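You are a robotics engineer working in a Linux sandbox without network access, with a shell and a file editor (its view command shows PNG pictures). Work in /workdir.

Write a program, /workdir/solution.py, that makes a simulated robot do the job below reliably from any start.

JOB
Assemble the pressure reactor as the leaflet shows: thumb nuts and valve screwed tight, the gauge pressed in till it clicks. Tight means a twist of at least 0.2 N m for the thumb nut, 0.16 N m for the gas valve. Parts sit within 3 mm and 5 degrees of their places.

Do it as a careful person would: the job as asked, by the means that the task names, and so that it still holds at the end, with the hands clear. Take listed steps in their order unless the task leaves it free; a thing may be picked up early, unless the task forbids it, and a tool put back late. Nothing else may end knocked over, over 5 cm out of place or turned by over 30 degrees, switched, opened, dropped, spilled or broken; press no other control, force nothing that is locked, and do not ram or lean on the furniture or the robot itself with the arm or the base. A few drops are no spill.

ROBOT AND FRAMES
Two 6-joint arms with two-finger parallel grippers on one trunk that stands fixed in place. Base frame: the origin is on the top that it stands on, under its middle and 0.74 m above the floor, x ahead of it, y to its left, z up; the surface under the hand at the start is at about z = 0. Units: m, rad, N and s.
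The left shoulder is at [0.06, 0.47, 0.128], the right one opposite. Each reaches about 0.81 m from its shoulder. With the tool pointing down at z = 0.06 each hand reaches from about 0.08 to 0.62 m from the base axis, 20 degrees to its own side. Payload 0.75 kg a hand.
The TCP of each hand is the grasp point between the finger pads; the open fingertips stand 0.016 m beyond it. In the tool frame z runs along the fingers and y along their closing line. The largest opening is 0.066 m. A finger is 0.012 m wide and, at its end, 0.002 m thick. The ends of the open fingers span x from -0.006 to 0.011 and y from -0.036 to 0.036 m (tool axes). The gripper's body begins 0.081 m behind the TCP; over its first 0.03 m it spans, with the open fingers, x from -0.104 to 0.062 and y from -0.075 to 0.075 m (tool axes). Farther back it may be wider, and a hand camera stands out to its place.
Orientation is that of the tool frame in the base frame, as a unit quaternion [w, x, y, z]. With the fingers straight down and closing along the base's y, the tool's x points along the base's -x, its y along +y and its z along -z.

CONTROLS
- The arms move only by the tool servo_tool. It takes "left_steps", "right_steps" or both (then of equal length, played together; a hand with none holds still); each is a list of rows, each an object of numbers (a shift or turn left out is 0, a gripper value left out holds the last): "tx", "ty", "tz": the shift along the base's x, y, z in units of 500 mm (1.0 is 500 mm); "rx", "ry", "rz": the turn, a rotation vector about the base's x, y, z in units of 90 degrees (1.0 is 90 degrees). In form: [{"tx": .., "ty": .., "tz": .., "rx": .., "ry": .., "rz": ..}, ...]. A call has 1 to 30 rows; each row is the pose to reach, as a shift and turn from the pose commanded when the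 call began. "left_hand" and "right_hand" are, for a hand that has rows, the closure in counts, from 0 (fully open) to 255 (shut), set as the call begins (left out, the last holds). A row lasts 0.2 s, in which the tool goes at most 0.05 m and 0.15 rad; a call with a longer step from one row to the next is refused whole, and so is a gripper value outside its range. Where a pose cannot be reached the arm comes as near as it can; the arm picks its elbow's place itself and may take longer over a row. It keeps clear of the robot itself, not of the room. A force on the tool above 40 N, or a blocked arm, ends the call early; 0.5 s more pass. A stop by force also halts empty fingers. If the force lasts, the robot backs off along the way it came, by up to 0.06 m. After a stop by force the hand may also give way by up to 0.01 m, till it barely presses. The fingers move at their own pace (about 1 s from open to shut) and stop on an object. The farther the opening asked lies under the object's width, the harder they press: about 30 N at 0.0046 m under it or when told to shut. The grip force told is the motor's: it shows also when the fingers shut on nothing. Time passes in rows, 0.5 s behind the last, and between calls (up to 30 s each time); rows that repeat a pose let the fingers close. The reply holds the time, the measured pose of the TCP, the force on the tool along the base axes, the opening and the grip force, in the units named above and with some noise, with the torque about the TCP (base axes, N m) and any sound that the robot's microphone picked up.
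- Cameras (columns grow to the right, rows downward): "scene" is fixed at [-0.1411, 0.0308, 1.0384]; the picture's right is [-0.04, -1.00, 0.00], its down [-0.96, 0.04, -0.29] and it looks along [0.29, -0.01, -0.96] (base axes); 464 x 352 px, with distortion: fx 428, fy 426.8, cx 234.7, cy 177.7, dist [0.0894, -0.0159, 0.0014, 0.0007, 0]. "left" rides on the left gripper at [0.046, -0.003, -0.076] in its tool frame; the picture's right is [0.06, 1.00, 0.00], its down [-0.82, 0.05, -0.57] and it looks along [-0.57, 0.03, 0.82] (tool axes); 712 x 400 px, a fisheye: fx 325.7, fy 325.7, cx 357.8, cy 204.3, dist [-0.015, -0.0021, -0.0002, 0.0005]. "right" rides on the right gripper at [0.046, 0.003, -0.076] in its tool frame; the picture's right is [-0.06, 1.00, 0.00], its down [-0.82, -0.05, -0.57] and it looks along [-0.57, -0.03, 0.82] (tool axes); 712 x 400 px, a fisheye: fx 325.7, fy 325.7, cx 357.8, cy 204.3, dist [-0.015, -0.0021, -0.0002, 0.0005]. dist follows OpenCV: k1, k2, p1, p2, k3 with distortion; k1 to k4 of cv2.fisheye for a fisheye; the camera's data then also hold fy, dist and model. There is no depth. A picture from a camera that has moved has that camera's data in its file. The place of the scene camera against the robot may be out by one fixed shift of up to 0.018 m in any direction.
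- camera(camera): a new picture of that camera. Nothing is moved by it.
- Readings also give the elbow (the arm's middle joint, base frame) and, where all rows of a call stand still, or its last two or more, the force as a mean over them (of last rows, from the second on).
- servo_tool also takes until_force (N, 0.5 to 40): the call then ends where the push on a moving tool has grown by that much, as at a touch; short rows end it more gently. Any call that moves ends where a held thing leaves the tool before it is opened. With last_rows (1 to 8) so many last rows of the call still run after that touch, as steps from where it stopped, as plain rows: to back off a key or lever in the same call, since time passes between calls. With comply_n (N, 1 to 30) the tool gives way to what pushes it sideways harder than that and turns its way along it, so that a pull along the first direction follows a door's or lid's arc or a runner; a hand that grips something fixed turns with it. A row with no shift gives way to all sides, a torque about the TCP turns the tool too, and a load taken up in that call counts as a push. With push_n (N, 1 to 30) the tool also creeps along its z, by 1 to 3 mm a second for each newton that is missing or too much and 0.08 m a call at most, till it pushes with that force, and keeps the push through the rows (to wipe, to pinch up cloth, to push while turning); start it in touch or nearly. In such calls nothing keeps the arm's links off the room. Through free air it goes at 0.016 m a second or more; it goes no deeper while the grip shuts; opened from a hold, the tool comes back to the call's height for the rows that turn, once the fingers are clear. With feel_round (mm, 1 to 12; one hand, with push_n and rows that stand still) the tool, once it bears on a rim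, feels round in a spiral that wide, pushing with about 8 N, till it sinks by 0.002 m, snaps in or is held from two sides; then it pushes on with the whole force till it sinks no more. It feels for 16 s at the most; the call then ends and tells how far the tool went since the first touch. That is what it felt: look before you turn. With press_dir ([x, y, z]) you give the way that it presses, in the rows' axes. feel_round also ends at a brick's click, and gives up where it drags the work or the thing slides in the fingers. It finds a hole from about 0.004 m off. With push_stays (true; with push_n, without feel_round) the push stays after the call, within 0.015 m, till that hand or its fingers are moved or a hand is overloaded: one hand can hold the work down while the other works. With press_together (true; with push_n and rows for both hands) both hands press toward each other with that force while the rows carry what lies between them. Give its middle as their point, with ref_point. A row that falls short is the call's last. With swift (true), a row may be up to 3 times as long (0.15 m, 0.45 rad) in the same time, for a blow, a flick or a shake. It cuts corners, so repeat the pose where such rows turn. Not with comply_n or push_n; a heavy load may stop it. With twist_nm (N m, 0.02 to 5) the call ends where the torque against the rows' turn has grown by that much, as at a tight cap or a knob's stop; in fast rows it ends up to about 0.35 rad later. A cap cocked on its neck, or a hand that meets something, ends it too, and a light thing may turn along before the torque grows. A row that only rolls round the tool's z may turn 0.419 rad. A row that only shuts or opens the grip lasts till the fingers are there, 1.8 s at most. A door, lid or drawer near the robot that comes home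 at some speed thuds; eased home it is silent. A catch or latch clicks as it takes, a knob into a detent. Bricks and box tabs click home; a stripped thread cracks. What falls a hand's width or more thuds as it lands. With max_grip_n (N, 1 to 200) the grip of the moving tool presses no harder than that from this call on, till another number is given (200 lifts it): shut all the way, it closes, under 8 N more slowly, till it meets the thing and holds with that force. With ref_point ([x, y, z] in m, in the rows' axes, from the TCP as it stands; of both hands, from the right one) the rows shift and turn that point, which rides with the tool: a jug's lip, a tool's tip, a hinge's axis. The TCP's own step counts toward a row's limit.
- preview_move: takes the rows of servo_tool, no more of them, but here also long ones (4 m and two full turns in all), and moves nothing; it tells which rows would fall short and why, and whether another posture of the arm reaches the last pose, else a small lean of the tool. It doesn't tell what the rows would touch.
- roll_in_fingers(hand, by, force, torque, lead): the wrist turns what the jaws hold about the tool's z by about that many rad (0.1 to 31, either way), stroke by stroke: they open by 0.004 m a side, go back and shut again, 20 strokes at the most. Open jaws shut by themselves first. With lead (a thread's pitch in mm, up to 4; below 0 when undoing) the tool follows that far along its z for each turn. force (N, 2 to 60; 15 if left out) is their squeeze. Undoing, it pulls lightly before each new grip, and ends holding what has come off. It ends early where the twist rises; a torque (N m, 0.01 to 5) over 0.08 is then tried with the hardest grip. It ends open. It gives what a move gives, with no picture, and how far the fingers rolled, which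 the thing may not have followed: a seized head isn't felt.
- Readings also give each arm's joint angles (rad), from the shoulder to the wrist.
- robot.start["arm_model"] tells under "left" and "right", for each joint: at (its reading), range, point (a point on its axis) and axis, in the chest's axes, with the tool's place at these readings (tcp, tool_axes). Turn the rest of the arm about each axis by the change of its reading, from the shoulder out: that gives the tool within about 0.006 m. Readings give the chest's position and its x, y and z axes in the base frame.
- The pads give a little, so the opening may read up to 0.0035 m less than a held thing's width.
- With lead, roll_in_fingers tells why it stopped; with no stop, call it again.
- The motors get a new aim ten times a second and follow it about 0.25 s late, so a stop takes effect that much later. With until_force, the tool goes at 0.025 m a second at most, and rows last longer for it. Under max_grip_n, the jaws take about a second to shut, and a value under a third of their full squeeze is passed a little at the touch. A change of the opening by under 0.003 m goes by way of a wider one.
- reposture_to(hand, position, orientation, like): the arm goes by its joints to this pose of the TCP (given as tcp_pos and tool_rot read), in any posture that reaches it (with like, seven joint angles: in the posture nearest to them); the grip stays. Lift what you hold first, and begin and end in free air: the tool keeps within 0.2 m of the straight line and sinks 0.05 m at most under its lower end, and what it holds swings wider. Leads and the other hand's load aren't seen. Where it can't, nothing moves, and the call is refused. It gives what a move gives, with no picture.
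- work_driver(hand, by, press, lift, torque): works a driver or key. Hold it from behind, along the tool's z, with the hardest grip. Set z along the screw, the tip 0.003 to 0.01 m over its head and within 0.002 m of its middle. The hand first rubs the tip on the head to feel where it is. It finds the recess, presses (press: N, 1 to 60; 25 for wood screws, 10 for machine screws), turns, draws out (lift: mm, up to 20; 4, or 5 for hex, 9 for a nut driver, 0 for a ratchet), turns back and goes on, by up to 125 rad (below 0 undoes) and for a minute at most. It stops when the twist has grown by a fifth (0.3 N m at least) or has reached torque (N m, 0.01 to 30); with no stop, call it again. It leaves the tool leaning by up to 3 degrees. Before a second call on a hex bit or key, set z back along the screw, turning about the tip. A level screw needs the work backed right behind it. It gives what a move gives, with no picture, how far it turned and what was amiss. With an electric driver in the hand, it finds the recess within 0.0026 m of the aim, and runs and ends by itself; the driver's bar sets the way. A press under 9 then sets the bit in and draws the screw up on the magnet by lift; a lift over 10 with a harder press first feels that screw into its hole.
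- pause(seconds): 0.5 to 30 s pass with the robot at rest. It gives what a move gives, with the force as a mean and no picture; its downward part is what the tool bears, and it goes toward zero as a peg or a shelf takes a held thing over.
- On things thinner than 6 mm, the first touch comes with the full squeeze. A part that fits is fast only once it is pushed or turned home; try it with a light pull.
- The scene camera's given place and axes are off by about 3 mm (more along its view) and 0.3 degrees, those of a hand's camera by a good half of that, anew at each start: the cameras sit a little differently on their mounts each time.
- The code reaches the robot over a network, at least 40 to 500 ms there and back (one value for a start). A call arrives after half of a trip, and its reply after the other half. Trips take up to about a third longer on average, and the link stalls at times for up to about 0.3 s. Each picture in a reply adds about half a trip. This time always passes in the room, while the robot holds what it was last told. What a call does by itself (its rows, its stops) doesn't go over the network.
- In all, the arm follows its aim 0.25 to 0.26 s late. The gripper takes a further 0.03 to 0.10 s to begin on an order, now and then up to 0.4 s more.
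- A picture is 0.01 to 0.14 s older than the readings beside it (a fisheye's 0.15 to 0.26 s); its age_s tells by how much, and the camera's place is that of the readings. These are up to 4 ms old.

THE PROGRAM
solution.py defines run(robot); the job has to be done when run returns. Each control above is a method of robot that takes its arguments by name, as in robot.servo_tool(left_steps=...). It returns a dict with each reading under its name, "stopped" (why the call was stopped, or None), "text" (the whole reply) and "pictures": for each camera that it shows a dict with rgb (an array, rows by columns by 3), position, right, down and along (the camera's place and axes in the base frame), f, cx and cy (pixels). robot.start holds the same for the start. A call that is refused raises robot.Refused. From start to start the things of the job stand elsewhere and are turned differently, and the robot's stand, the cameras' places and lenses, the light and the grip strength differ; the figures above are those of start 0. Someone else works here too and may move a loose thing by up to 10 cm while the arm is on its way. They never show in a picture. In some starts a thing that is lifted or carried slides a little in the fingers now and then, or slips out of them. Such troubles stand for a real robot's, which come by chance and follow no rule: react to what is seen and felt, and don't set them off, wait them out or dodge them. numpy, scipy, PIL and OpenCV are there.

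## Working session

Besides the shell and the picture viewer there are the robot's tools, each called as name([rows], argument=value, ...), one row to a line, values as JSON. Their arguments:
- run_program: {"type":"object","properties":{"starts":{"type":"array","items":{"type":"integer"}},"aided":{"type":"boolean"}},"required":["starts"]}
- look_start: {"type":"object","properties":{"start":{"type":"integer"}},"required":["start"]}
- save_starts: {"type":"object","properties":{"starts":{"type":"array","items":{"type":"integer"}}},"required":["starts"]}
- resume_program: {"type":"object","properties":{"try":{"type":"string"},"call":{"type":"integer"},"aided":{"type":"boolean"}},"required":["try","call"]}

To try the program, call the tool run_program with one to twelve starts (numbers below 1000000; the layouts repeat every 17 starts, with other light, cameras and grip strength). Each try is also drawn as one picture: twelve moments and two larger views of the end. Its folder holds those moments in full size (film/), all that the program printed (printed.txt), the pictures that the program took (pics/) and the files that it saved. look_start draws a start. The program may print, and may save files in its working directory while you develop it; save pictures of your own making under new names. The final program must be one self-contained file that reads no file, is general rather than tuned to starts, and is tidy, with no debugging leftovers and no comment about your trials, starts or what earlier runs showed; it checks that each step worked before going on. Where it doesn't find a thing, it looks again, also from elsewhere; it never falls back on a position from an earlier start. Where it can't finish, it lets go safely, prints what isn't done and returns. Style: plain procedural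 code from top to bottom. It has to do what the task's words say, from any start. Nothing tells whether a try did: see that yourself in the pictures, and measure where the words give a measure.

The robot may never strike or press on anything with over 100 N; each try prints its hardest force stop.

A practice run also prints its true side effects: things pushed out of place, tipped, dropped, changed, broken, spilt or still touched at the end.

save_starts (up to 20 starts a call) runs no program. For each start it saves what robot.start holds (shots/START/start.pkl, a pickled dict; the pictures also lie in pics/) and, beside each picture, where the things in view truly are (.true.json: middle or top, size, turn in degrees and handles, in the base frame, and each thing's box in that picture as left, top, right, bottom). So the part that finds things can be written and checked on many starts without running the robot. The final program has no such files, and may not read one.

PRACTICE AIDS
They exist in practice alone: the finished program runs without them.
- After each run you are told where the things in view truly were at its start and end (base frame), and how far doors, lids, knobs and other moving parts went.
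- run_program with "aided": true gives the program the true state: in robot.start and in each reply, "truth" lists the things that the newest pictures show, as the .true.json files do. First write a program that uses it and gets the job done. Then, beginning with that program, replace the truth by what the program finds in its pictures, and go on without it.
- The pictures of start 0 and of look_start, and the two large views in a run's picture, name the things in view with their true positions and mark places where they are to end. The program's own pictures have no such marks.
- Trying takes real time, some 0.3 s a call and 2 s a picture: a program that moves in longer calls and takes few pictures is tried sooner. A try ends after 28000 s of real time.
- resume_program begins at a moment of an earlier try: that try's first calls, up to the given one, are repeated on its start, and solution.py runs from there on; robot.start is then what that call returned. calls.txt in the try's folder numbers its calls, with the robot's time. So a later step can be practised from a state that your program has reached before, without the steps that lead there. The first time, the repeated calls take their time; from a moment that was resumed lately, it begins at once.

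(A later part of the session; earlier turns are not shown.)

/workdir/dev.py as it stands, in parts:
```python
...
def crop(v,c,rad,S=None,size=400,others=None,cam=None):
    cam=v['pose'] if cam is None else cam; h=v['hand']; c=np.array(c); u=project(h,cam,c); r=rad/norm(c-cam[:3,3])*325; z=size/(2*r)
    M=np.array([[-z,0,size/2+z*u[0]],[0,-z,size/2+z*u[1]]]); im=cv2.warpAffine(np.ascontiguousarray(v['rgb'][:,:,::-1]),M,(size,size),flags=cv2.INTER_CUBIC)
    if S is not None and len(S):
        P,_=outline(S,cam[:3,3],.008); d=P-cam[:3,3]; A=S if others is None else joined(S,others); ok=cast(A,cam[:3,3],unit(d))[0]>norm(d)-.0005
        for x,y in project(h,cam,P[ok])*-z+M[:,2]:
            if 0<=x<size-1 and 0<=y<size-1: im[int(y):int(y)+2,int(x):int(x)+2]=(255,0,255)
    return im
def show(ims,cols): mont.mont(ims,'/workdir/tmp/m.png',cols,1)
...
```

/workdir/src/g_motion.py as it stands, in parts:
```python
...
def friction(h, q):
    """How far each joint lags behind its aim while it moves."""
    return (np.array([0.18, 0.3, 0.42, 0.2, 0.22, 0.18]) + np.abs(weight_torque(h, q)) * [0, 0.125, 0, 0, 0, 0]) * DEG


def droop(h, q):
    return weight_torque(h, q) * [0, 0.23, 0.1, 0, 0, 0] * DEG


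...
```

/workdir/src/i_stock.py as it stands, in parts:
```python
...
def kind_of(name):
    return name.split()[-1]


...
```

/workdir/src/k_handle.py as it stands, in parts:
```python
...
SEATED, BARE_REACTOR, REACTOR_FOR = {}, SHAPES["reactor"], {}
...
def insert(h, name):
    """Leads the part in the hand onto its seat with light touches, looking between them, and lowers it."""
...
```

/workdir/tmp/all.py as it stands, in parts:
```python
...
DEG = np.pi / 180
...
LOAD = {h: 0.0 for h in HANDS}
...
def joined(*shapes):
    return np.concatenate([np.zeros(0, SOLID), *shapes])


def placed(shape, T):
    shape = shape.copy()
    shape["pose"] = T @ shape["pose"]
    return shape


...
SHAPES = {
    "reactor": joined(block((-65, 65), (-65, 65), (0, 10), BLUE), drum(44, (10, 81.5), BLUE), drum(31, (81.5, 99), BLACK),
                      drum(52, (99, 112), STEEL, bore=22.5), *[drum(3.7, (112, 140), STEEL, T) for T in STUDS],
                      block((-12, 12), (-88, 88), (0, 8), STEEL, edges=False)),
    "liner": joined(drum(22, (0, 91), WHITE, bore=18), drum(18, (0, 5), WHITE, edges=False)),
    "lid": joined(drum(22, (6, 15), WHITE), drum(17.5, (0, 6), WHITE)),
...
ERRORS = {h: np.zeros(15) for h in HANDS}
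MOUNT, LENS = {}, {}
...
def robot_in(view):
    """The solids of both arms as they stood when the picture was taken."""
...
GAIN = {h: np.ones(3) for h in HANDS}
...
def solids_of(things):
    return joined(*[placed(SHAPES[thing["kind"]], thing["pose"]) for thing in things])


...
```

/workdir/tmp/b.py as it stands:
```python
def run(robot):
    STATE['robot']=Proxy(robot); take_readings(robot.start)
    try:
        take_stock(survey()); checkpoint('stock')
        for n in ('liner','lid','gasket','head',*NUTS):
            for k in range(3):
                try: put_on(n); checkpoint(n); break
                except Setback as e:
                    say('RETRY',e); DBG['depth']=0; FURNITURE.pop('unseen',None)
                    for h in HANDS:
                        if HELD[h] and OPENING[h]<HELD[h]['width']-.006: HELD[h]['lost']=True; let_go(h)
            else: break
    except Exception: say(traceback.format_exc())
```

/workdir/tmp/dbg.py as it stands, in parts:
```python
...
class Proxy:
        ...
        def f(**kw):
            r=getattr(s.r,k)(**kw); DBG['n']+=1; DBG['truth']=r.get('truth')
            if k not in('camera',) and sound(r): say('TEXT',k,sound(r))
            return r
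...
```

```bash
cd /workdir && cat >> dev.py <<'E'
def loadall(f):
    o=[]; f=open('/workdir/runs/'+f,'rb')
    while True:
        try: o.append(pickle.load(f))
        except (EOFError,pickle.UnpicklingError): return o
def runviews(run):
    V=loadall(run+'/views.pkl'); return {v['n']:v for v in V}
def decoded(v):
    return dict(v,rgb=cv2.imdecode(v['rgb'],1)) if v['rgb'].ndim<3 else dict(v)
def setup_fit(f,V):
    for a,b in zip((LENS,MOUNT,ERRORS,GAIN,LOAD),f['cal']): a.update(b)
    SEATED.clear(); SEATED.update(f['seated']); SHAPES['reactor']=joined(BARE_REACTOR,*[placed(SHAPES[kind_of(n)],T) for n,T in SEATED.items()])
    return [dict(decoded(V[n]),pose=T,doubt=d) for n,T,d in f['v0']]
E
cat > tmp/t6.py <<'E'
import sys; sys.path.insert(0,'/workdir')
from dev import *
M=loadall(sys.argv[1]+'/mov.pkl'); a,b=int(sys.argv[2]),int(sys.argv[3])
for m in M:
    if a<=m['n']<=b:
        h=m['h']; LOAD[h]=m['load']; lag=m['aims'][-1]-m['q']+droop(h,m['q'])
        print(m['n'],h[0],'T' if m['touching'] else ' ',len(m['aims']),'dc',((m['aims'][-1]-m['c0'])/DEG).round(2),'dq',((m['q']-m['q0'])/DEG).round(2),'lag',(lag/DEG).round(2))
print(friction(h,m['q'])/DEG)
E
python3 tmp/t6.py 032_start120 163 200
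```

```text
163 l   1 dc [-0.38 -1.17  3.14 -0.25 -2.59 -0.05] dq [-0.09 -0.49  2.54 -0.29 -2.18  0.05] lag [-0.22 -1.9   0.87 -0.34 -0.64  0.11]
166 l   1 dc [ 0.48 -0.4   1.94 -0.12 -1.62  0.44] dq [ 0.12 -0.42  2.06 -0.14 -1.56  0.47] lag [ 0.14 -1.89  0.76 -0.32 -0.69  0.08]
167 l T 6 dc [-0.   -0.12  1.98 -0.02 -1.88  0.31] dq [ 0.01 -0.5   1.9   0.02 -1.73  0.25] lag [ 0.12 -1.51  0.84 -0.36 -0.84  0.14]
168 l T 3 dc [ 0.    2.99 -3.2   0.06  2.73 -0.76] dq [ 0.07  0.19 -1.56  0.06  1.67 -0.52] lag [ 0.05  1.28 -0.8  -0.36  0.21 -0.1 ]
169 l   1 dc [-0.31  0.11  0.57 -0.05 -0.95  0.43] dq [-0.09  0.04 -0.05 -0.06 -0.6   0.18] lag [-0.17  1.36 -0.18 -0.34 -0.14  0.15]
170 l   1 dc [ 0.36  0.14 -0.03 -0.01  0.68  0.01] dq [ 0.    0.31  0.09 -0.03  0.45 -0.  ] lag [ 0.19  1.18 -0.3  -0.33  0.1   0.17]
171 l   1 dc [ 0.04 -3.22 -0.14  0.01 -0.03  0.01] dq [-0.01 -0.87 -0.07  0.06  0.01  0.03] lag [ 0.23 -1.18 -0.37 -0.38  0.06  0.15]
172 l   1 dc [ 0.03  3.41 -0.07 -0.03 -0.03 -0.02] dq [ 0.17  1.01 -0.06 -0.09  0.16  0.11] lag [ 0.1   1.24 -0.37 -0.32 -0.13  0.02]
173 l   1 dc [-0.42 -3.31  0.01  0.02 -0.43 -0.32] dq [-0.32 -0.32 -0.14  0.12 -0.17 -0.31] lag [-0.   -1.75 -0.22 -0.41 -0.39  0.  ]
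174 l T 6 dc [ 0.2  -0.13  2.8  -0.06 -1.85  0.81] dq [ 0.22 -0.61  2.23 -0.33 -1.95  0.9 ] lag [-0.03 -1.28  0.35 -0.14 -0.29 -0.09]
175 l T 3 dc [ 0.    2.85 -2.92  0.02  2.34 -0.41] dq [ 0.    0.55 -2.14  0.15  2.05 -0.13] lag [-0.03  1.03 -0.43 -0.27 -0.   -0.37]
176 l   1 dc [-0.02  0.71 -0.51  0.4   0.2  -0.36] dq [ 0.04  0.41 -0.19  0.46  0.2  -0.41] lag [-0.09  1.34 -0.75 -0.33 -0.01 -0.33]
177 l   1 dc [-0.1  -3.14 -0.15 -0.54 -0.46 -0.12] dq [-0.2   0.1  -0.57 -0.22 -0.16 -0.23] lag [ 0.02 -1.9  -0.33 -0.65 -0.31 -0.22]
178 l   1 dc [ 0.42 -0.15  0.97 -0.02  0.49  0.  ] dq [ 0.29 -0.63  0.56 -0.3   0.05  0.03] lag [ 0.14 -1.43  0.08 -0.37  0.13 -0.25]
179 l   1 dc [-0.44  3.36 -0.98  0.52  0.01 -0.02] dq [-0.26  0.41 -0.13  0.46  0.23 -0.26] lag [-0.04  1.52 -0.78 -0.31 -0.09 -0.01]
180 l   1 dc [ 0.41  0.02 -0.09 -0.51 -0.51  0.47] dq [ 0.1   0.24 -0.17 -0.28 -0.26  0.13] lag [ 0.28  1.3  -0.7  -0.54 -0.34  0.33]
181 l T 5 dc [ 0.   -3.33  2.89  0.02 -1.83  0.42] dq [ 0.13 -0.63  1.88 -0.15 -1.79  0.35] lag [ 0.15 -1.41  0.31 -0.36 -0.38  0.39]
182 l T 3 dc [ 0.    3.   -3.18  0.02  2.48 -0.88] dq [-0.    0.21 -1.82  0.01  1.82 -0.28] lag [ 0.15  1.39 -1.04 -0.36  0.29 -0.21]
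183 l   1 dc [-0.37  0.14 -0.47  0.4   0.69 -0.04] dq [-0.03  0.49 -1.17  0.06  1.09 -0.24] lag [-0.2   1.04 -0.34 -0.01 -0.12 -0.01]
186 l   1 dc [ 0.46  0.93 -0.73 -0.81  0.59  1.  ] dq [ 0.13  0.54 -0.25 -0.35  0.28  0.92] lag [ 0.13  1.43 -0.83 -0.47  0.19  0.07]
187 l   1 dc [-0.36  0.11 -0.15 -0.01  0.1  -0.48] dq [-0.08  0.17 -0.15 -0.09  0.14 -0.07] lag [-0.14  1.37 -0.83 -0.39  0.16 -0.33]
188 l   1 dc [ 0.03 -0.02 -0.09  0.02  0.03 -0.08] dq [-0.02 -0.02 -0.01  0.03 -0.05 -0.01] lag [-0.1   1.38 -0.91 -0.4   0.23 -0.41]
189 l   1 dc [ 0.32  0.   -0.07  0.01  0.06 -0.07] dq [ 0.06  0.06 -0.16 -0.02  0.13 -0.24] lag [ 0.16  1.32 -0.82 -0.37  0.16 -0.24]
190 l T 6 dc [-0.03 -3.11  3.02  0.01 -2.35  0.81] dq [ 0.06 -0.49  1.83 -0.03 -1.79  0.2 ] lag [ 0.08 -1.31  0.37 -0.33 -0.39  0.38]
191 l T 3 dc [ 0.    3.1  -3.34  0.    2.59 -1.06] dq [ 0.03  0.6  -2.42  0.06  2.15 -0.73] lag [ 0.06  1.2  -0.55 -0.38  0.05  0.04]
192 l   1 dc [ 0.25 -2.83  1.06 -0.02 -0.58  0.87] dq [ 0.13 -0.01  0.05 -0.01 -0.18  0.6 ] lag [ 0.18 -1.62  0.46 -0.39 -0.34  0.31]
193 l   1 dc [-0.01 -0.11  0.25 -0.   -0.06  0.11] dq [ 0.   -0.02  0.19  0.01  0.04  0.01] lag [ 0.17 -1.71  0.52 -0.4  -0.45  0.42]
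194 l T 7 dc [-0.02 -0.28  2.24 -0.01 -2.01  0.5 ] dq [-0.   -0.68  2.17 -0.06 -1.82  0.71] lag [ 0.14 -1.32  0.59 -0.35 -0.63  0.21]
195 l T 3 dc [ 0.    2.88 -2.96  0.    2.45 -0.63] dq [ 0.04  0.06 -1.2  -0.06  1.19 -0.47] lag [ 0.11  1.51 -1.18 -0.29  0.64  0.06]
196 l   1 dc [-0.51  0.79 -0.62  0.42  0.1  -0.37] dq [-0.23  0.97 -0.96  0.07  0.51 -0.18] lag [-0.18  1.34 -0.83  0.06  0.23 -0.13]
197 l   1 dc [-0.01 -3.14 -0.2   0.03  0.09 -0.06] dq [-0.12 -0.1  -0.42  0.38  0.17 -0.11] lag [-0.07 -1.7  -0.61 -0.29  0.15 -0.08]
198 l T 7 dc [ 0.09 -0.16  3.04 -0.52 -2.37  0.73] dq [ 0.01 -0.5   1.62 -0.25 -1.45  0.5 ] lag [ 0.02 -1.36  0.81 -0.56 -0.78  0.16]
199 l T 2 dc [ 0.    2.89 -3.14  0.1   2.49 -0.6 ] dq [ 0.01  0.02 -1.36 -0.1   1.25 -0.19] lag [ 0.01  1.5  -0.98 -0.36  0.46 -0.25]
200 l   1 dc [ 0.35  0.23 -0.59 -0.01  0.74 -0.24] dq [ 0.13  0.36 -0.75  0.08  0.82 -0.2 ] lag [ 0.23  1.38 -0.81 -0.45  0.38 -0.3 ]
[0.18 1.52 0.42 0.2  0.22 0.18]
```

```bash
cd /workdir && cat > tmp/sf.py <<'E'
import sys; sys.path.insert(0,'/workdir')
from dev import *
# usage: sf.py run radius fit#...
run=sys.argv[1]; rad=float(sys.argv[2]); F=loadall(run+'/fits.pkl'); V=runviews(run); ims=[]
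for k in map(int,sys.argv[3:]):
    f=F[k]; W=setup_fit(f,V); t=f['t1'][-1]; c=t['pose'][:3,3] if t['kind']!='reactor' else t['pose'][:3,3]+[0,0,.12]
    for v,T in zip(W,f['v1']):
        v['pose']=T; S=solids_of(f['t1']); ims.append(crop(v,c,rad,S,400,joined(solids_of(f['others']),robot_in(v))))
show(ims,min(len(ims),4) if len(ims)!=6 else 3)
E
python3 tmp/sf.py 032_start122 .07 52 55
```

```text
(no output)
```

View /workdir/tmp/m.png

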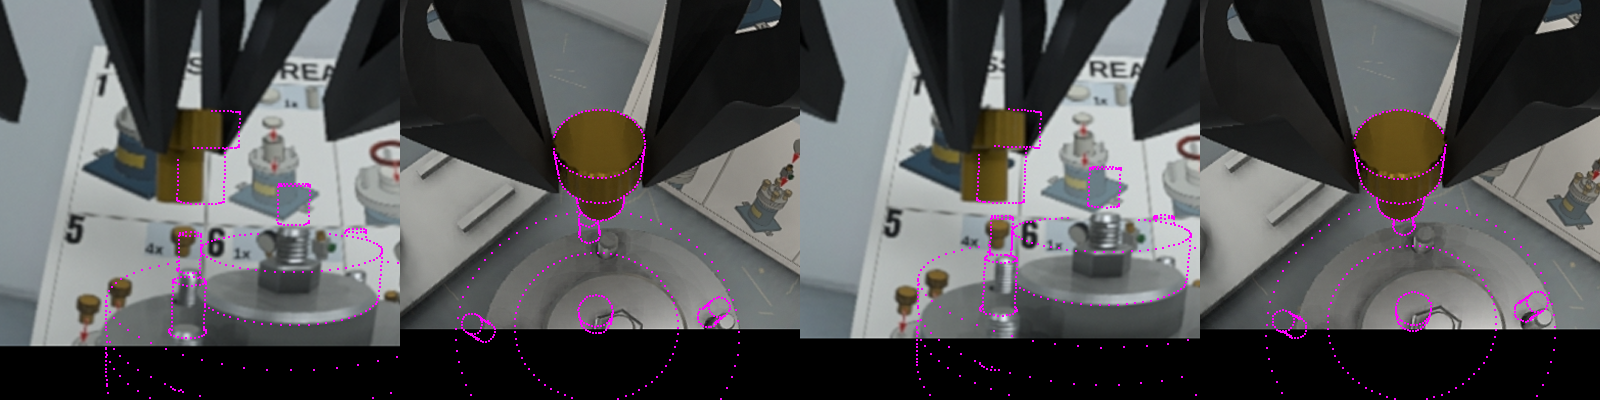

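```bash
cd /workdir; ls; wc -l src/*.py tmp/dbg.py tmp/b.py; cat src/a_geom.py src/b_shapes.py src/c_camera.py
```

```text
body.py
boxfit.py
cal1.py
cal2.py
dev.py
exp.py
kin.py
lg.py
mk.sh
mont.py
pics
runs
shape.py
shots
solution.py
src
start0
tmp
vis0.py
  148 src/a_geom.py
  142 src/b_shapes.py
  122 src/c_camera.py
  138 src/d_fit.py
  162 src/e_find.py
  115 src/f_clear.py
  152 src/g_motion.py
   90 src/h_look.py
   70 src/i_stock.py
  141 src/j_plan.py
  226 src/k_handle.py
   74 tmp/dbg.py
   13 tmp/b.py
 1593 total
import cv2
import numpy as np
from scipy.spatial.transform import Rotation

cv2.setNumThreads(1)

MM = 0.001
DEG = np.pi / 180
X, Y, Z = np.eye(3)
HANDS = ("left", "right")
OTHER = {"left": "right", "right": "left"}


# ---------------------------------------------------------------- geometry

def pose(R=np.eye(3), p=(0, 0, 0)):
    R, p = np.asarray(R), np.asarray(p)
    T = np.zeros(np.broadcast_shapes(R.shape[:-2], p.shape[:-1]) + (4, 4))
    T[..., :3, :3], T[..., :3, 3], T[..., 3, 3] = R, p, 1
    return T


def shift(*p):
    return pose(p=np.hstack(p))


def turn(axis, angle):
    """Pose (or stack of poses) turned about the x, y or z axis (0, 1, 2)."""
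    i, j = (axis + 1) % 3, (axis + 2) % 3
    T = np.zeros(np.shape(angle) + (4, 4))
    T[..., 3, 3] = T[..., axis, axis] = 1
    T[..., i, i] = T[..., j, j] = np.cos(angle)
    T[..., j, i] = np.sin(angle)
    T[..., i, j] = -T[..., j, i]
    return T


def inverse(T):
    R = np.swapaxes(T[..., :3, :3], -1, -2)
    return pose(R, -(R @ T[..., :3, 3:])[..., 0])


def apply(T, points):
    return points @ np.swapaxes(T[..., :3, :3], -1, -2) + T[..., None, :3, 3]


def norm(v):
    return np.sqrt(np.einsum("...i,...i", v, v))


def unit(v):
    return v / (norm(v)[..., None] + 1e-12)


def wrap(angle, period=2 * np.pi):
    return (angle + period / 2) % period - period / 2


def rotvec(T):
    return Rotation.from_matrix(T[..., :3, :3]).as_rotvec()


def twist(x):
    """Pose from a rotation vector followed by a shift."""
    return pose(cv2.Rodrigues(np.array(x[:3], float))[0], x[3:])


def difference(A, B):
    """Turn and shift, in base axes, that take pose B to pose A."""
    return np.concatenate([rotvec(A @ inverse(B)), A[..., :3, 3] - B[..., :3, 3]], -1)


def grid(*ranges):
    """All combinations of the ranges' values, as one flat array for each range."""
    return [values.ravel() for values in np.meshgrid(*ranges, indexing="ij")]


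def tilt(T):
    return np.arccos(np.clip(T[..., 2, 2], -1, 1))


def yaw(T):
    return np.arctan2(T[..., 1, 0] - T[..., 0, 1], T[..., 0, 0] + T[..., 1, 1])


# ---------------------------------------------------------------- the arms

SHOULDER = {"left": np.array([0.06, 0.47, 0.128]), "right": np.array([0.06, -0.47, 0.128])}
SIGN = {"left": -1, "right": 1}
UPPER_ARM, UPPER_BEND, FOREARM, WRIST_TO_TCP = 0.30594, 0.1974, 0.3, 0.1997
LOW = np.array([-3.054, -1.815, 0.035, -3.054, -1.8326, -3.054])
HIGH = np.array([3.054, 1.2217, 3.1067, 3.054, 2.199, 3.054])
DOWN = turn(1, np.pi)
LOAD = {h: 0.0 for h in HANDS}


def links(h, q):
    """Frames at the shoulder, the elbow, the wrist (before and after its roll) and the TCP."""
    s = SIGN[h]
    waist = shift(SHOULDER[h]) @ turn(2, s * q[..., 0])
    elbow = waist @ turn(1, q[..., 1] + UPPER_BEND) @ shift(UPPER_ARM * Z) @ turn(1, q[..., 2] - UPPER_BEND)
    wrist = elbow @ shift(FOREARM * Z) @ turn(2, s * q[..., 3])
    tool = wrist @ turn(1, q[..., 4]) @ turn(2, s * q[..., 5]) @ shift(WRIST_TO_TCP * Z)
    return waist, elbow, wrist, tool


def forward(h, q):
    return links(h, q)[3]


def joint_axes(h, q):
    """Direction of each joint's axis, and a point on it."""
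    waist, elbow, wrist, tool = links(h, q)
    s = SIGN[h]
    axes = [s * waist[..., :3, 2], waist[..., :3, 1], elbow[..., :3, 1],
            s * wrist[..., :3, 2], wrist[..., :3, 1], s * tool[..., :3, 2]]
    points = [F[..., :3, 3] for F in (waist, waist, elbow, wrist, wrist, tool)]
    return np.stack(axes, -2), np.stack(points, -2)


def jacobian(h, q, point):
    """Turn (three rows) and shift of a point on the tool (three rows) for each joint."""
    axes, points = joint_axes(h, q)
    return np.swapaxes(np.concatenate([axes, np.cross(axes, point[..., None, :] - points)], -1), -1, -2)


def solve_arm(h, T):
    """Joint angles for tool poses, with the elbow up; NaN out of reach."""
    s = SIGN[h]
    w = T[..., :3, 3] - T[..., :3, 2] * WRIST_TO_TCP - SHOULDER[h]
    azimuth = np.arctan2(w[..., 1], w[..., 0])
    c = (norm(w) ** 2 - UPPER_ARM ** 2 - FOREARM ** 2) / (2 * UPPER_ARM * FOREARM)
    bend = np.arccos(np.where(np.abs(c) < 1, c, np.nan))
    lean = np.arctan2(norm(w[..., :2]), w[..., 2]) - np.arctan2(FOREARM * np.sin(bend), UPPER_ARM + FOREARM * c)
    M = turn(1, -lean - bend) @ turn(2, -azimuth) @ T
    return np.stack([s * azimuth, lean - UPPER_BEND, bend + UPPER_BEND, s * np.arctan2(M[..., 1, 2], M[..., 0, 2]),
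                     tilt(M), s * np.arctan2(M[..., 2, 1], -M[..., 2, 0])], -1)


def weight_torque(h, q):
    """Torque of the arm's weight and load about each joint; the links bend under it."""
    axes, points = joint_axes(h, q)
    hand = 0.55 * points[..., 3, :] + 0.45 * points[..., 5, :]
    torque = 0
    for mass, centre, joints in ((0.8, points[..., 1:3, :].mean(-2), 2), (0.75, points[..., 2:4, :].mean(-2), 3),
                                 (0.6, hand, 5), (LOAD[h], points[..., 5, :], 5)):
        torque = torque + (np.cross(centre[..., None, :] - points, -9.8 * mass * Z) * axes).sum(-1) * (np.arange(6) < joints)
    return torque


# ---------------------------------------------------------------- shapes

BENCH, STEEL, WHITE, BLACK, BRASS, RED, GREEN, BLUE = range(8)
SOLID = np.dtype([("pose", float, (4, 4)), ("half", float, 3), ("flare", float, 4), ("round", bool),
                  ("bore", float), ("colour", int), ("edges", bool)])


def block(x, y, z, colour, place=np.eye(4), edges=True, flare=(0, 0, 0, 0)):
    """A box that spans the ranges x, y and z, in mm; flare leans its four sides."""
    low, high = np.array([x, y, z], float).T * MM
    return np.array([(place @ shift((low + high) / 2), (high - low) / 2, flare, False, 0, colour, edges)], SOLID)


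def drum(radius, z, colour, place=np.eye(4), edges=True, bore=0):
    """A cylinder or tube along z, in mm."""
    solid = block((-radius, radius), (-radius, radius), z, colour, place, edges)
    solid["round"], solid["bore"] = True, bore * MM
    return solid


def joined(*shapes):
    return np.concatenate([np.zeros(0, SOLID), *shapes])


def placed(shape, T):
    shape = shape.copy()
    shape["pose"] = T @ shape["pose"]
    return shape


STUDS = [shift(x * 0.029, y * 0.029, 0) for x, y in ((1, 1), (-1, -1), (1, -1), (-1, 1))]
SIDEWAYS = turn(1, np.pi / 2)
SHAPES = {
    "reactor": joined(block((-65, 65), (-65, 65), (0, 10), BLUE), drum(44, (10, 81.5), BLUE), drum(31, (81.5, 99), BLACK),
                      drum(52, (99, 112), STEEL, bore=22.5), *[drum(3.7, (112, 140), STEEL, T) for T in STUDS],
                      block((-12, 12), (-88, 88), (0, 8), STEEL, edges=False)),
    "liner": joined(drum(22, (0, 91), WHITE, bore=18), drum(18, (0, 5), WHITE, edges=False)),
    "lid": joined(drum(22, (6, 15), WHITE), drum(17.5, (0, 6), WHITE)),
    "gasket": drum(29, (0, 6), RED, bore=23.3),
    "head": joined(drum(52, (0, 9), STEEL), drum(26, (9, 23), STEEL), drum(9, (23, 31), STEEL, edges=False),
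                   drum(4.5, (31, 42), STEEL), *[drum(4.3, (9, 9.1), BLACK, T) for T in STUDS]),
    "nut": joined(drum(12.6, (19, 31), BRASS), drum(8, (0, 19), BRASS)),
    "valve": joined(drum(9.2, (22, 29), GREEN, shift(0, 0, 0.0315) @ SIDEWAYS), drum(9, (44, 60), BRASS),
                    block((-12.6, 12.6), (-12.6, 12.6), (14, 43.6), STEEL), drum(9, (0, 14), STEEL)),
    "gauge": joined(drum(24.8, (-10.7, 10.7), BLACK, shift(0, 0, 0.05) @ SIDEWAYS), drum(7.6, (13, 26), BRASS),
                    drum(4, (0, 13), BRASS), drum(23, (10.7, 11), WHITE, shift(0, 0, 0.05) @ SIDEWAYS)),
    "board": block((-110, 110), (-65, 65), (0, 12), WHITE),
    "stand": joined(drum(26, (-14, 0), WHITE, edges=False), drum(21, (0, 5), WHITE)),
    "leaflet": block((0, 3), (-210, 210), (0, 297), WHITE, turn(1, 27 * DEG)),
}


def hand_shape(opening):
    finger = joined(block((-16, 20), (0, 14), (-50, 16), BLACK, edges=False, flare=(-0.39, -0.33, -0.36, 0)),
                    block((-26, 32), (0, 28), (-73, -50), BLACK, edges=False))
    mirrored = finger.copy()
    mirrored["pose"][:, 1, 3] *= -1
    mirrored["flare"] = finger["flare"][:, [0, 1, 3, 2]]
    return joined(placed(finger, shift(0, opening / 2, 0)), placed(mirrored, shift(0, -opening / 2, 0)),
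                  block((-32, 30), (-75, 75), (-112, -73), BLACK, edges=False),
                  block((-118, -32), (-36, 36), (-190, -88), BLACK, edges=False), drum(38, (-230, -112), BLACK, edges=False))


def arm_shape(h, q):
    waist, elbow, wrist, _ = links(h, q)
    upper = waist @ turn(1, q[1])
    return joined(drum(35, (-30, 330), BLACK, upper, False), drum(35, (-60, 320), BLACK, elbow, False),
                  drum(75, (-128, 30), BLACK, waist, False))


def cast(solids, eye, directions):
    """How far each ray runs till it meets a solid, and which one it meets (-1: none)."""
    R, offset = solids["pose"][:, :3, :3], solids["pose"][:, :3, 3] - eye
    size = norm(solids["half"]) + np.abs(solids["flare"]).sum(1) * solids["half"][:, 2]
    gap = (offset ** 2).sum(1) - size ** 2
    ray, k = np.nonzero(directions @ offset.T > np.where(gap > 0, np.sqrt(np.abs(gap)), -np.inf))
    o = -(offset[:, None] @ R)[k, 0]
    v = np.einsum("ni,nij->nj", directions[ray], R[k]) + 1e-12
    half, flare = solids["half"][k], solids["flare"][k]

    def outward(p):
        p = np.repeat(p, 2, 1) * [1, -1, 1, -1, 1, -1]
        p[:, :4] -= flare * p[:, 4:5]
        return p

    def circle(radius):
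        a, b = (v[:, :2] ** 2).sum(1), (o[:, :2] * v[:, :2]).sum(1)
        root = np.sqrt(np.maximum(b * b - a * ((o[:, :2] ** 2).sum(1) - radius ** 2), 0))
        return (-b - root) / a, (-b + root) / a

    rate = outward(v)
    t = (np.repeat(half, 2, 1) - outward(o)) / rate
    enter, leave = circle(np.where(solids["round"][k], half[:, 0], 9))
    near = np.maximum(np.where(rate < 0, t, -np.inf).max(1), enter)
    far = np.minimum(np.where(rate > 0, t, np.inf).min(1), leave)
    enter, leave = circle(solids["bore"][k])
    near = np.where((near > enter) & (near < leave), leave, near)
    depth = np.full((len(directions), len(solids) + 1), np.inf)
    depth[ray, k + 1] = np.where((far > near) & (near > 0), near, np.inf)
    return depth.min(1), depth.argmin(1) - 1


def outline(solids, eye, spacing):
    """Points on the edges and contours of solids as seen from the eye, and the edges' directions."""
    points, tangents = [np.zeros((0, 3))], [np.zeros((0, 3))]
    for solid in solids[solids["edges"]]:
        T, half = solid["pose"], solid["half"]
        o = (eye - T[:3, 3]) @ T[:3, :3]
        step, lines, p, t = spacing * norm(o), [], [], []
        if solid["round"]:
            for radius, z in ((half[0], half[2]), (half[0] * (half[2] > MM), -half[2]), (solid["bore"], half[2])):
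                a = np.linspace(0, 2 * np.pi, int(np.clip(2 * np.pi * radius / step, 8, 72)) * (radius > 0), endpoint=False)
                p.append(np.c_[radius * np.cos(a), radius * np.sin(a), z + 0 * a])
                t.append(np.c_[-np.sin(a), np.cos(a), 0 * a])
            if norm(o[:2]) > 1.05 * half[0] and half[2] > MM:
                a = np.arctan2(o[1], o[0]) + np.array([1, -1]) * np.arccos(half[0] / norm(o[:2]))
                lines = [(2, np.array([np.cos(b), np.sin(b), 0])) for b in a]
        else:
            lines = [(k, np.roll([0, a, b], k)) for k in range(3) for a in (1, -1) for b in (1, -1)]
        for k, middle in lines:
            n = int(np.clip(2 * half[k] / step, 2, 30))
            t.append(np.tile(np.eye(3)[k], (n, 1)))
            p.append((middle + t[-1] * ((2 * np.arange(n) + 1) / n - 1)[:, None]) * half)
        points.append(apply(T, np.vstack(p)))
        tangents.append(np.vstack(t) @ T[:3, :3].T)
    return np.vstack(points), np.vstack(tangents)


def distance(solids, points):
    """Distance from each point to the nearest solid; below zero inside it."""
    best = np.full(points.shape[:-1], 1.0)
    for solid in solids:
        p = (points - solid["pose"][:3, 3]) @ solid["pose"][:3, :3]
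        out = np.abs(p) - solid["half"]
        if solid["round"]:
            radius = np.hypot(p[..., 0], p[..., 1])
            out[..., 0] = np.maximum(radius - solid["half"][0], solid["bore"] - radius if solid["bore"] else -1)
            out[..., 1] = -1
        best = np.minimum(best, norm(np.maximum(out, 0)) + np.minimum(out.max(-1), 0))
    return best


# ---------------------------------------------------------------- cameras and calibration

# For each arm: joint offsets, sag under its own weight, turn and shift of the camera on its mount.
DOUBT = np.r_[np.array([2, 1, 1, 4, 3, 4, 0.15, 0.15, 0.15, 0.2, 0.2, 0.2]) * DEG, [1.5 * MM] * 3]
ERRORS = {h: np.zeros(15) for h in HANDS}
MOUNT, LENS = {}, {}


def bent(h, q, errors=None):
    """True joint angles for readings."""
    errors = ERRORS[h] if errors is None else errors
    return q + errors[:6] + weight_torque(h, q) * np.r_[0, errors[6:8], 0, errors[8], 0]


def camera_mount(h, errors=None):
    return MOUNT[h] @ twist((ERRORS[h] if errors is None else errors)[9:])


def camera_pose(h, q, errors=None):
    return forward(h, bent(h, q, errors)) @ camera_mount(h, errors)


def project(h, camera, points):
    lens, p = LENS[h], (points - camera[:3, 3]) @ camera[:3, :3]
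    r = np.hypot(p[..., 0], p[..., 1]) + 1e-12
    angle = np.arctan2(r, p[..., 2])
    square, (k1, k2, k3, k4) = np.minimum(angle, 1.6) ** 2, map(float, lens["dist"])
    scale = angle * (1 + square * (k1 + square * (k2 + square * (k3 + square * k4)))) / r
    return np.stack([p[..., 0] * scale * lens["f"] + lens["cx"], p[..., 1] * scale * lens["fy"] + lens["cy"]], -1)


def rays(h, pixels):
    """Directions, in the camera's axes, in which pixels look."""
    lens = LENS[h]
    p = (pixels - [lens["cx"], lens["cy"]]) / [lens["f"], lens["fy"]]
    angle = r = norm(p) + 1e-12
    for _ in range(3):
        angle = r / np.polyval([*lens["dist"][::-1], 1], angle ** 2)
    return np.concatenate([p * (np.sin(angle) / r)[..., None], np.cos(angle)[..., None]], -1)


def in_frame(h, pixels, margin=3):
    lens = LENS[h]
    inside = ((pixels > margin) & (pixels < np.array(lens["size"]) - 1 - margin)).all(-1)
    return inside & (norm(pixels - [lens["cx"], lens["cy"]]) < 1.05 * lens["f"] - margin)


def sample(image, pixels):
    flat = pixels.reshape(-1, 2).astype(np.float32)
    padded = np.vstack([flat, np.zeros((1024 - len(flat) % 1024, 2), np.float32)]).reshape(-1, 1024, 2)
    values = cv2.remap(image, padded, None, cv2.INTER_LINEAR, borderMode=cv2.BORDER_REPLICATE)
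    return values.reshape(-1, *image.shape[2:])[:len(flat)].reshape(pixels.shape[:-1] + image.shape[2:]).astype(np.float32)


def robot_in(view):
    """The solids of both arms as they stood when the picture was taken."""
    h, shapes = view["hand"], []
    for side in HANDS:
        q = bent(side, view["q"][side])
        tool = view["pose"] @ inverse(camera_mount(h)) if side == h else forward(side, q)
        shapes += [placed(hand_shape(view["opening"][side]), tool), arm_shape(side, q)]
    return joined(*shapes)


def features(view):
    """Directions and descriptors of the picture's marks that are not on the robot."""
    h, camera = view["hand"], view["pose"]
    grey = cv2.cvtColor(view["rgb"], cv2.COLOR_RGB2GRAY)
    marks, descriptors = cv2.SIFT_create(1200, contrastThreshold=0.015).detectAndCompute(grey, None)
    if len(marks) < 8:
        return np.zeros((0, 3)), np.zeros((0, 128), np.float32)
    pixels = cv2.KeyPoint_convert(marks).astype(float) - 0.25
    around = rays(h, pixels[:, None] + [[0, 0], [9, 0], [-9, 0], [0, 9], [0, -9]])
    hidden = cast(robot_in(view), camera[:3, 3], around.reshape(-1, 3) @ camera[:3, :3].T)[1].reshape(-1, 5).max(1) >= 0
    keep = ~hidden & in_frame(h, pixels, 6)
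    return around[keep, 0], np.sqrt(descriptors / descriptors.sum(1, keepdims=True))[keep]


def matches(views):
    """Marks that two pictures share: the pictures' numbers and the two directions."""
    found, pairs = [features(view) for view in views], []
    for i, (a, first) in enumerate(found):
        for j, (b, second) in enumerate(found[:i]):
            if min(len(a), len(b)) < 8:
                continue
            likeness = first @ second.T
            best = likeness.argmax(1)
            top = 1 - np.partition(likeness, -2, 1)[:, -2:]
            good = np.flatnonzero((top[:, 1] < 0.6 * top[:, 0]) & (likeness.argmax(0)[best] == np.arange(len(a))))
            good = good[np.argsort(top[good, 1] / top[good, 0])[:80]]
            pairs.append(np.c_[np.full(len(good), i), np.full(len(good), j), a[good], b[best[good]]])
    return np.vstack(pairs)


def calibrate(views):
    """Finds the arms' errors at which the rays to shared marks meet. Gives the number of marks that agree."""
    pairs = matches(views)
    i, j = pairs[:, :2].T.astype(int)
    hands = np.array([view["hand"] for view in views])
    q = np.array([view["q"][view["hand"]] for view in views])

    def misses(x):
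        T = np.zeros((len(views), 4, 4))
        for h, errors in zip(HANDS, x.reshape(2, -1) * DOUBT):
            T[hands == h] = camera_pose(h, q[hands == h], errors)
        a, b = np.einsum("nij,nj->ni", T[i, :3, :3], pairs[:, 2:5]), np.einsum("nij,nj->ni", T[j, :3, :3], pairs[:, 5:])
        base = T[i, :3, 3] - T[j, :3, 3]
        across = np.cross(a, base)
        return (across * b).sum(1) / np.sqrt((across ** 2 + np.cross(b, base) ** 2).sum(1) + 1e-5) * LENS["left"]["f"]

    x = np.concatenate([ERRORS[h] / DOUBT for h in HANDS])
    for scale in (30, 20, 14, 10, 7, 5, 3, 2, 1.4, 1, 0.7, 0.5, 0.5, 0.5):
        miss = misses(x)
        J = np.stack([misses(x + 1e-4 * step) - miss for step in np.eye(len(x))], 1) / 1e-4
        weight = 1 / (1 + (miss / scale) ** 2) ** 2 / (2 * scale) ** 2
        x = x - np.linalg.solve((J.T * weight) @ J + np.eye(len(x)), (J.T * weight) @ miss + x)
    ERRORS.update(zip(HANDS, x.reshape(2, -1) * DOUBT))
    for view in views:
        view["pose"] = camera_pose(view["hand"], view["q"][view["hand"]])
    return int((np.abs(misses(x)) < 1).sum())
```

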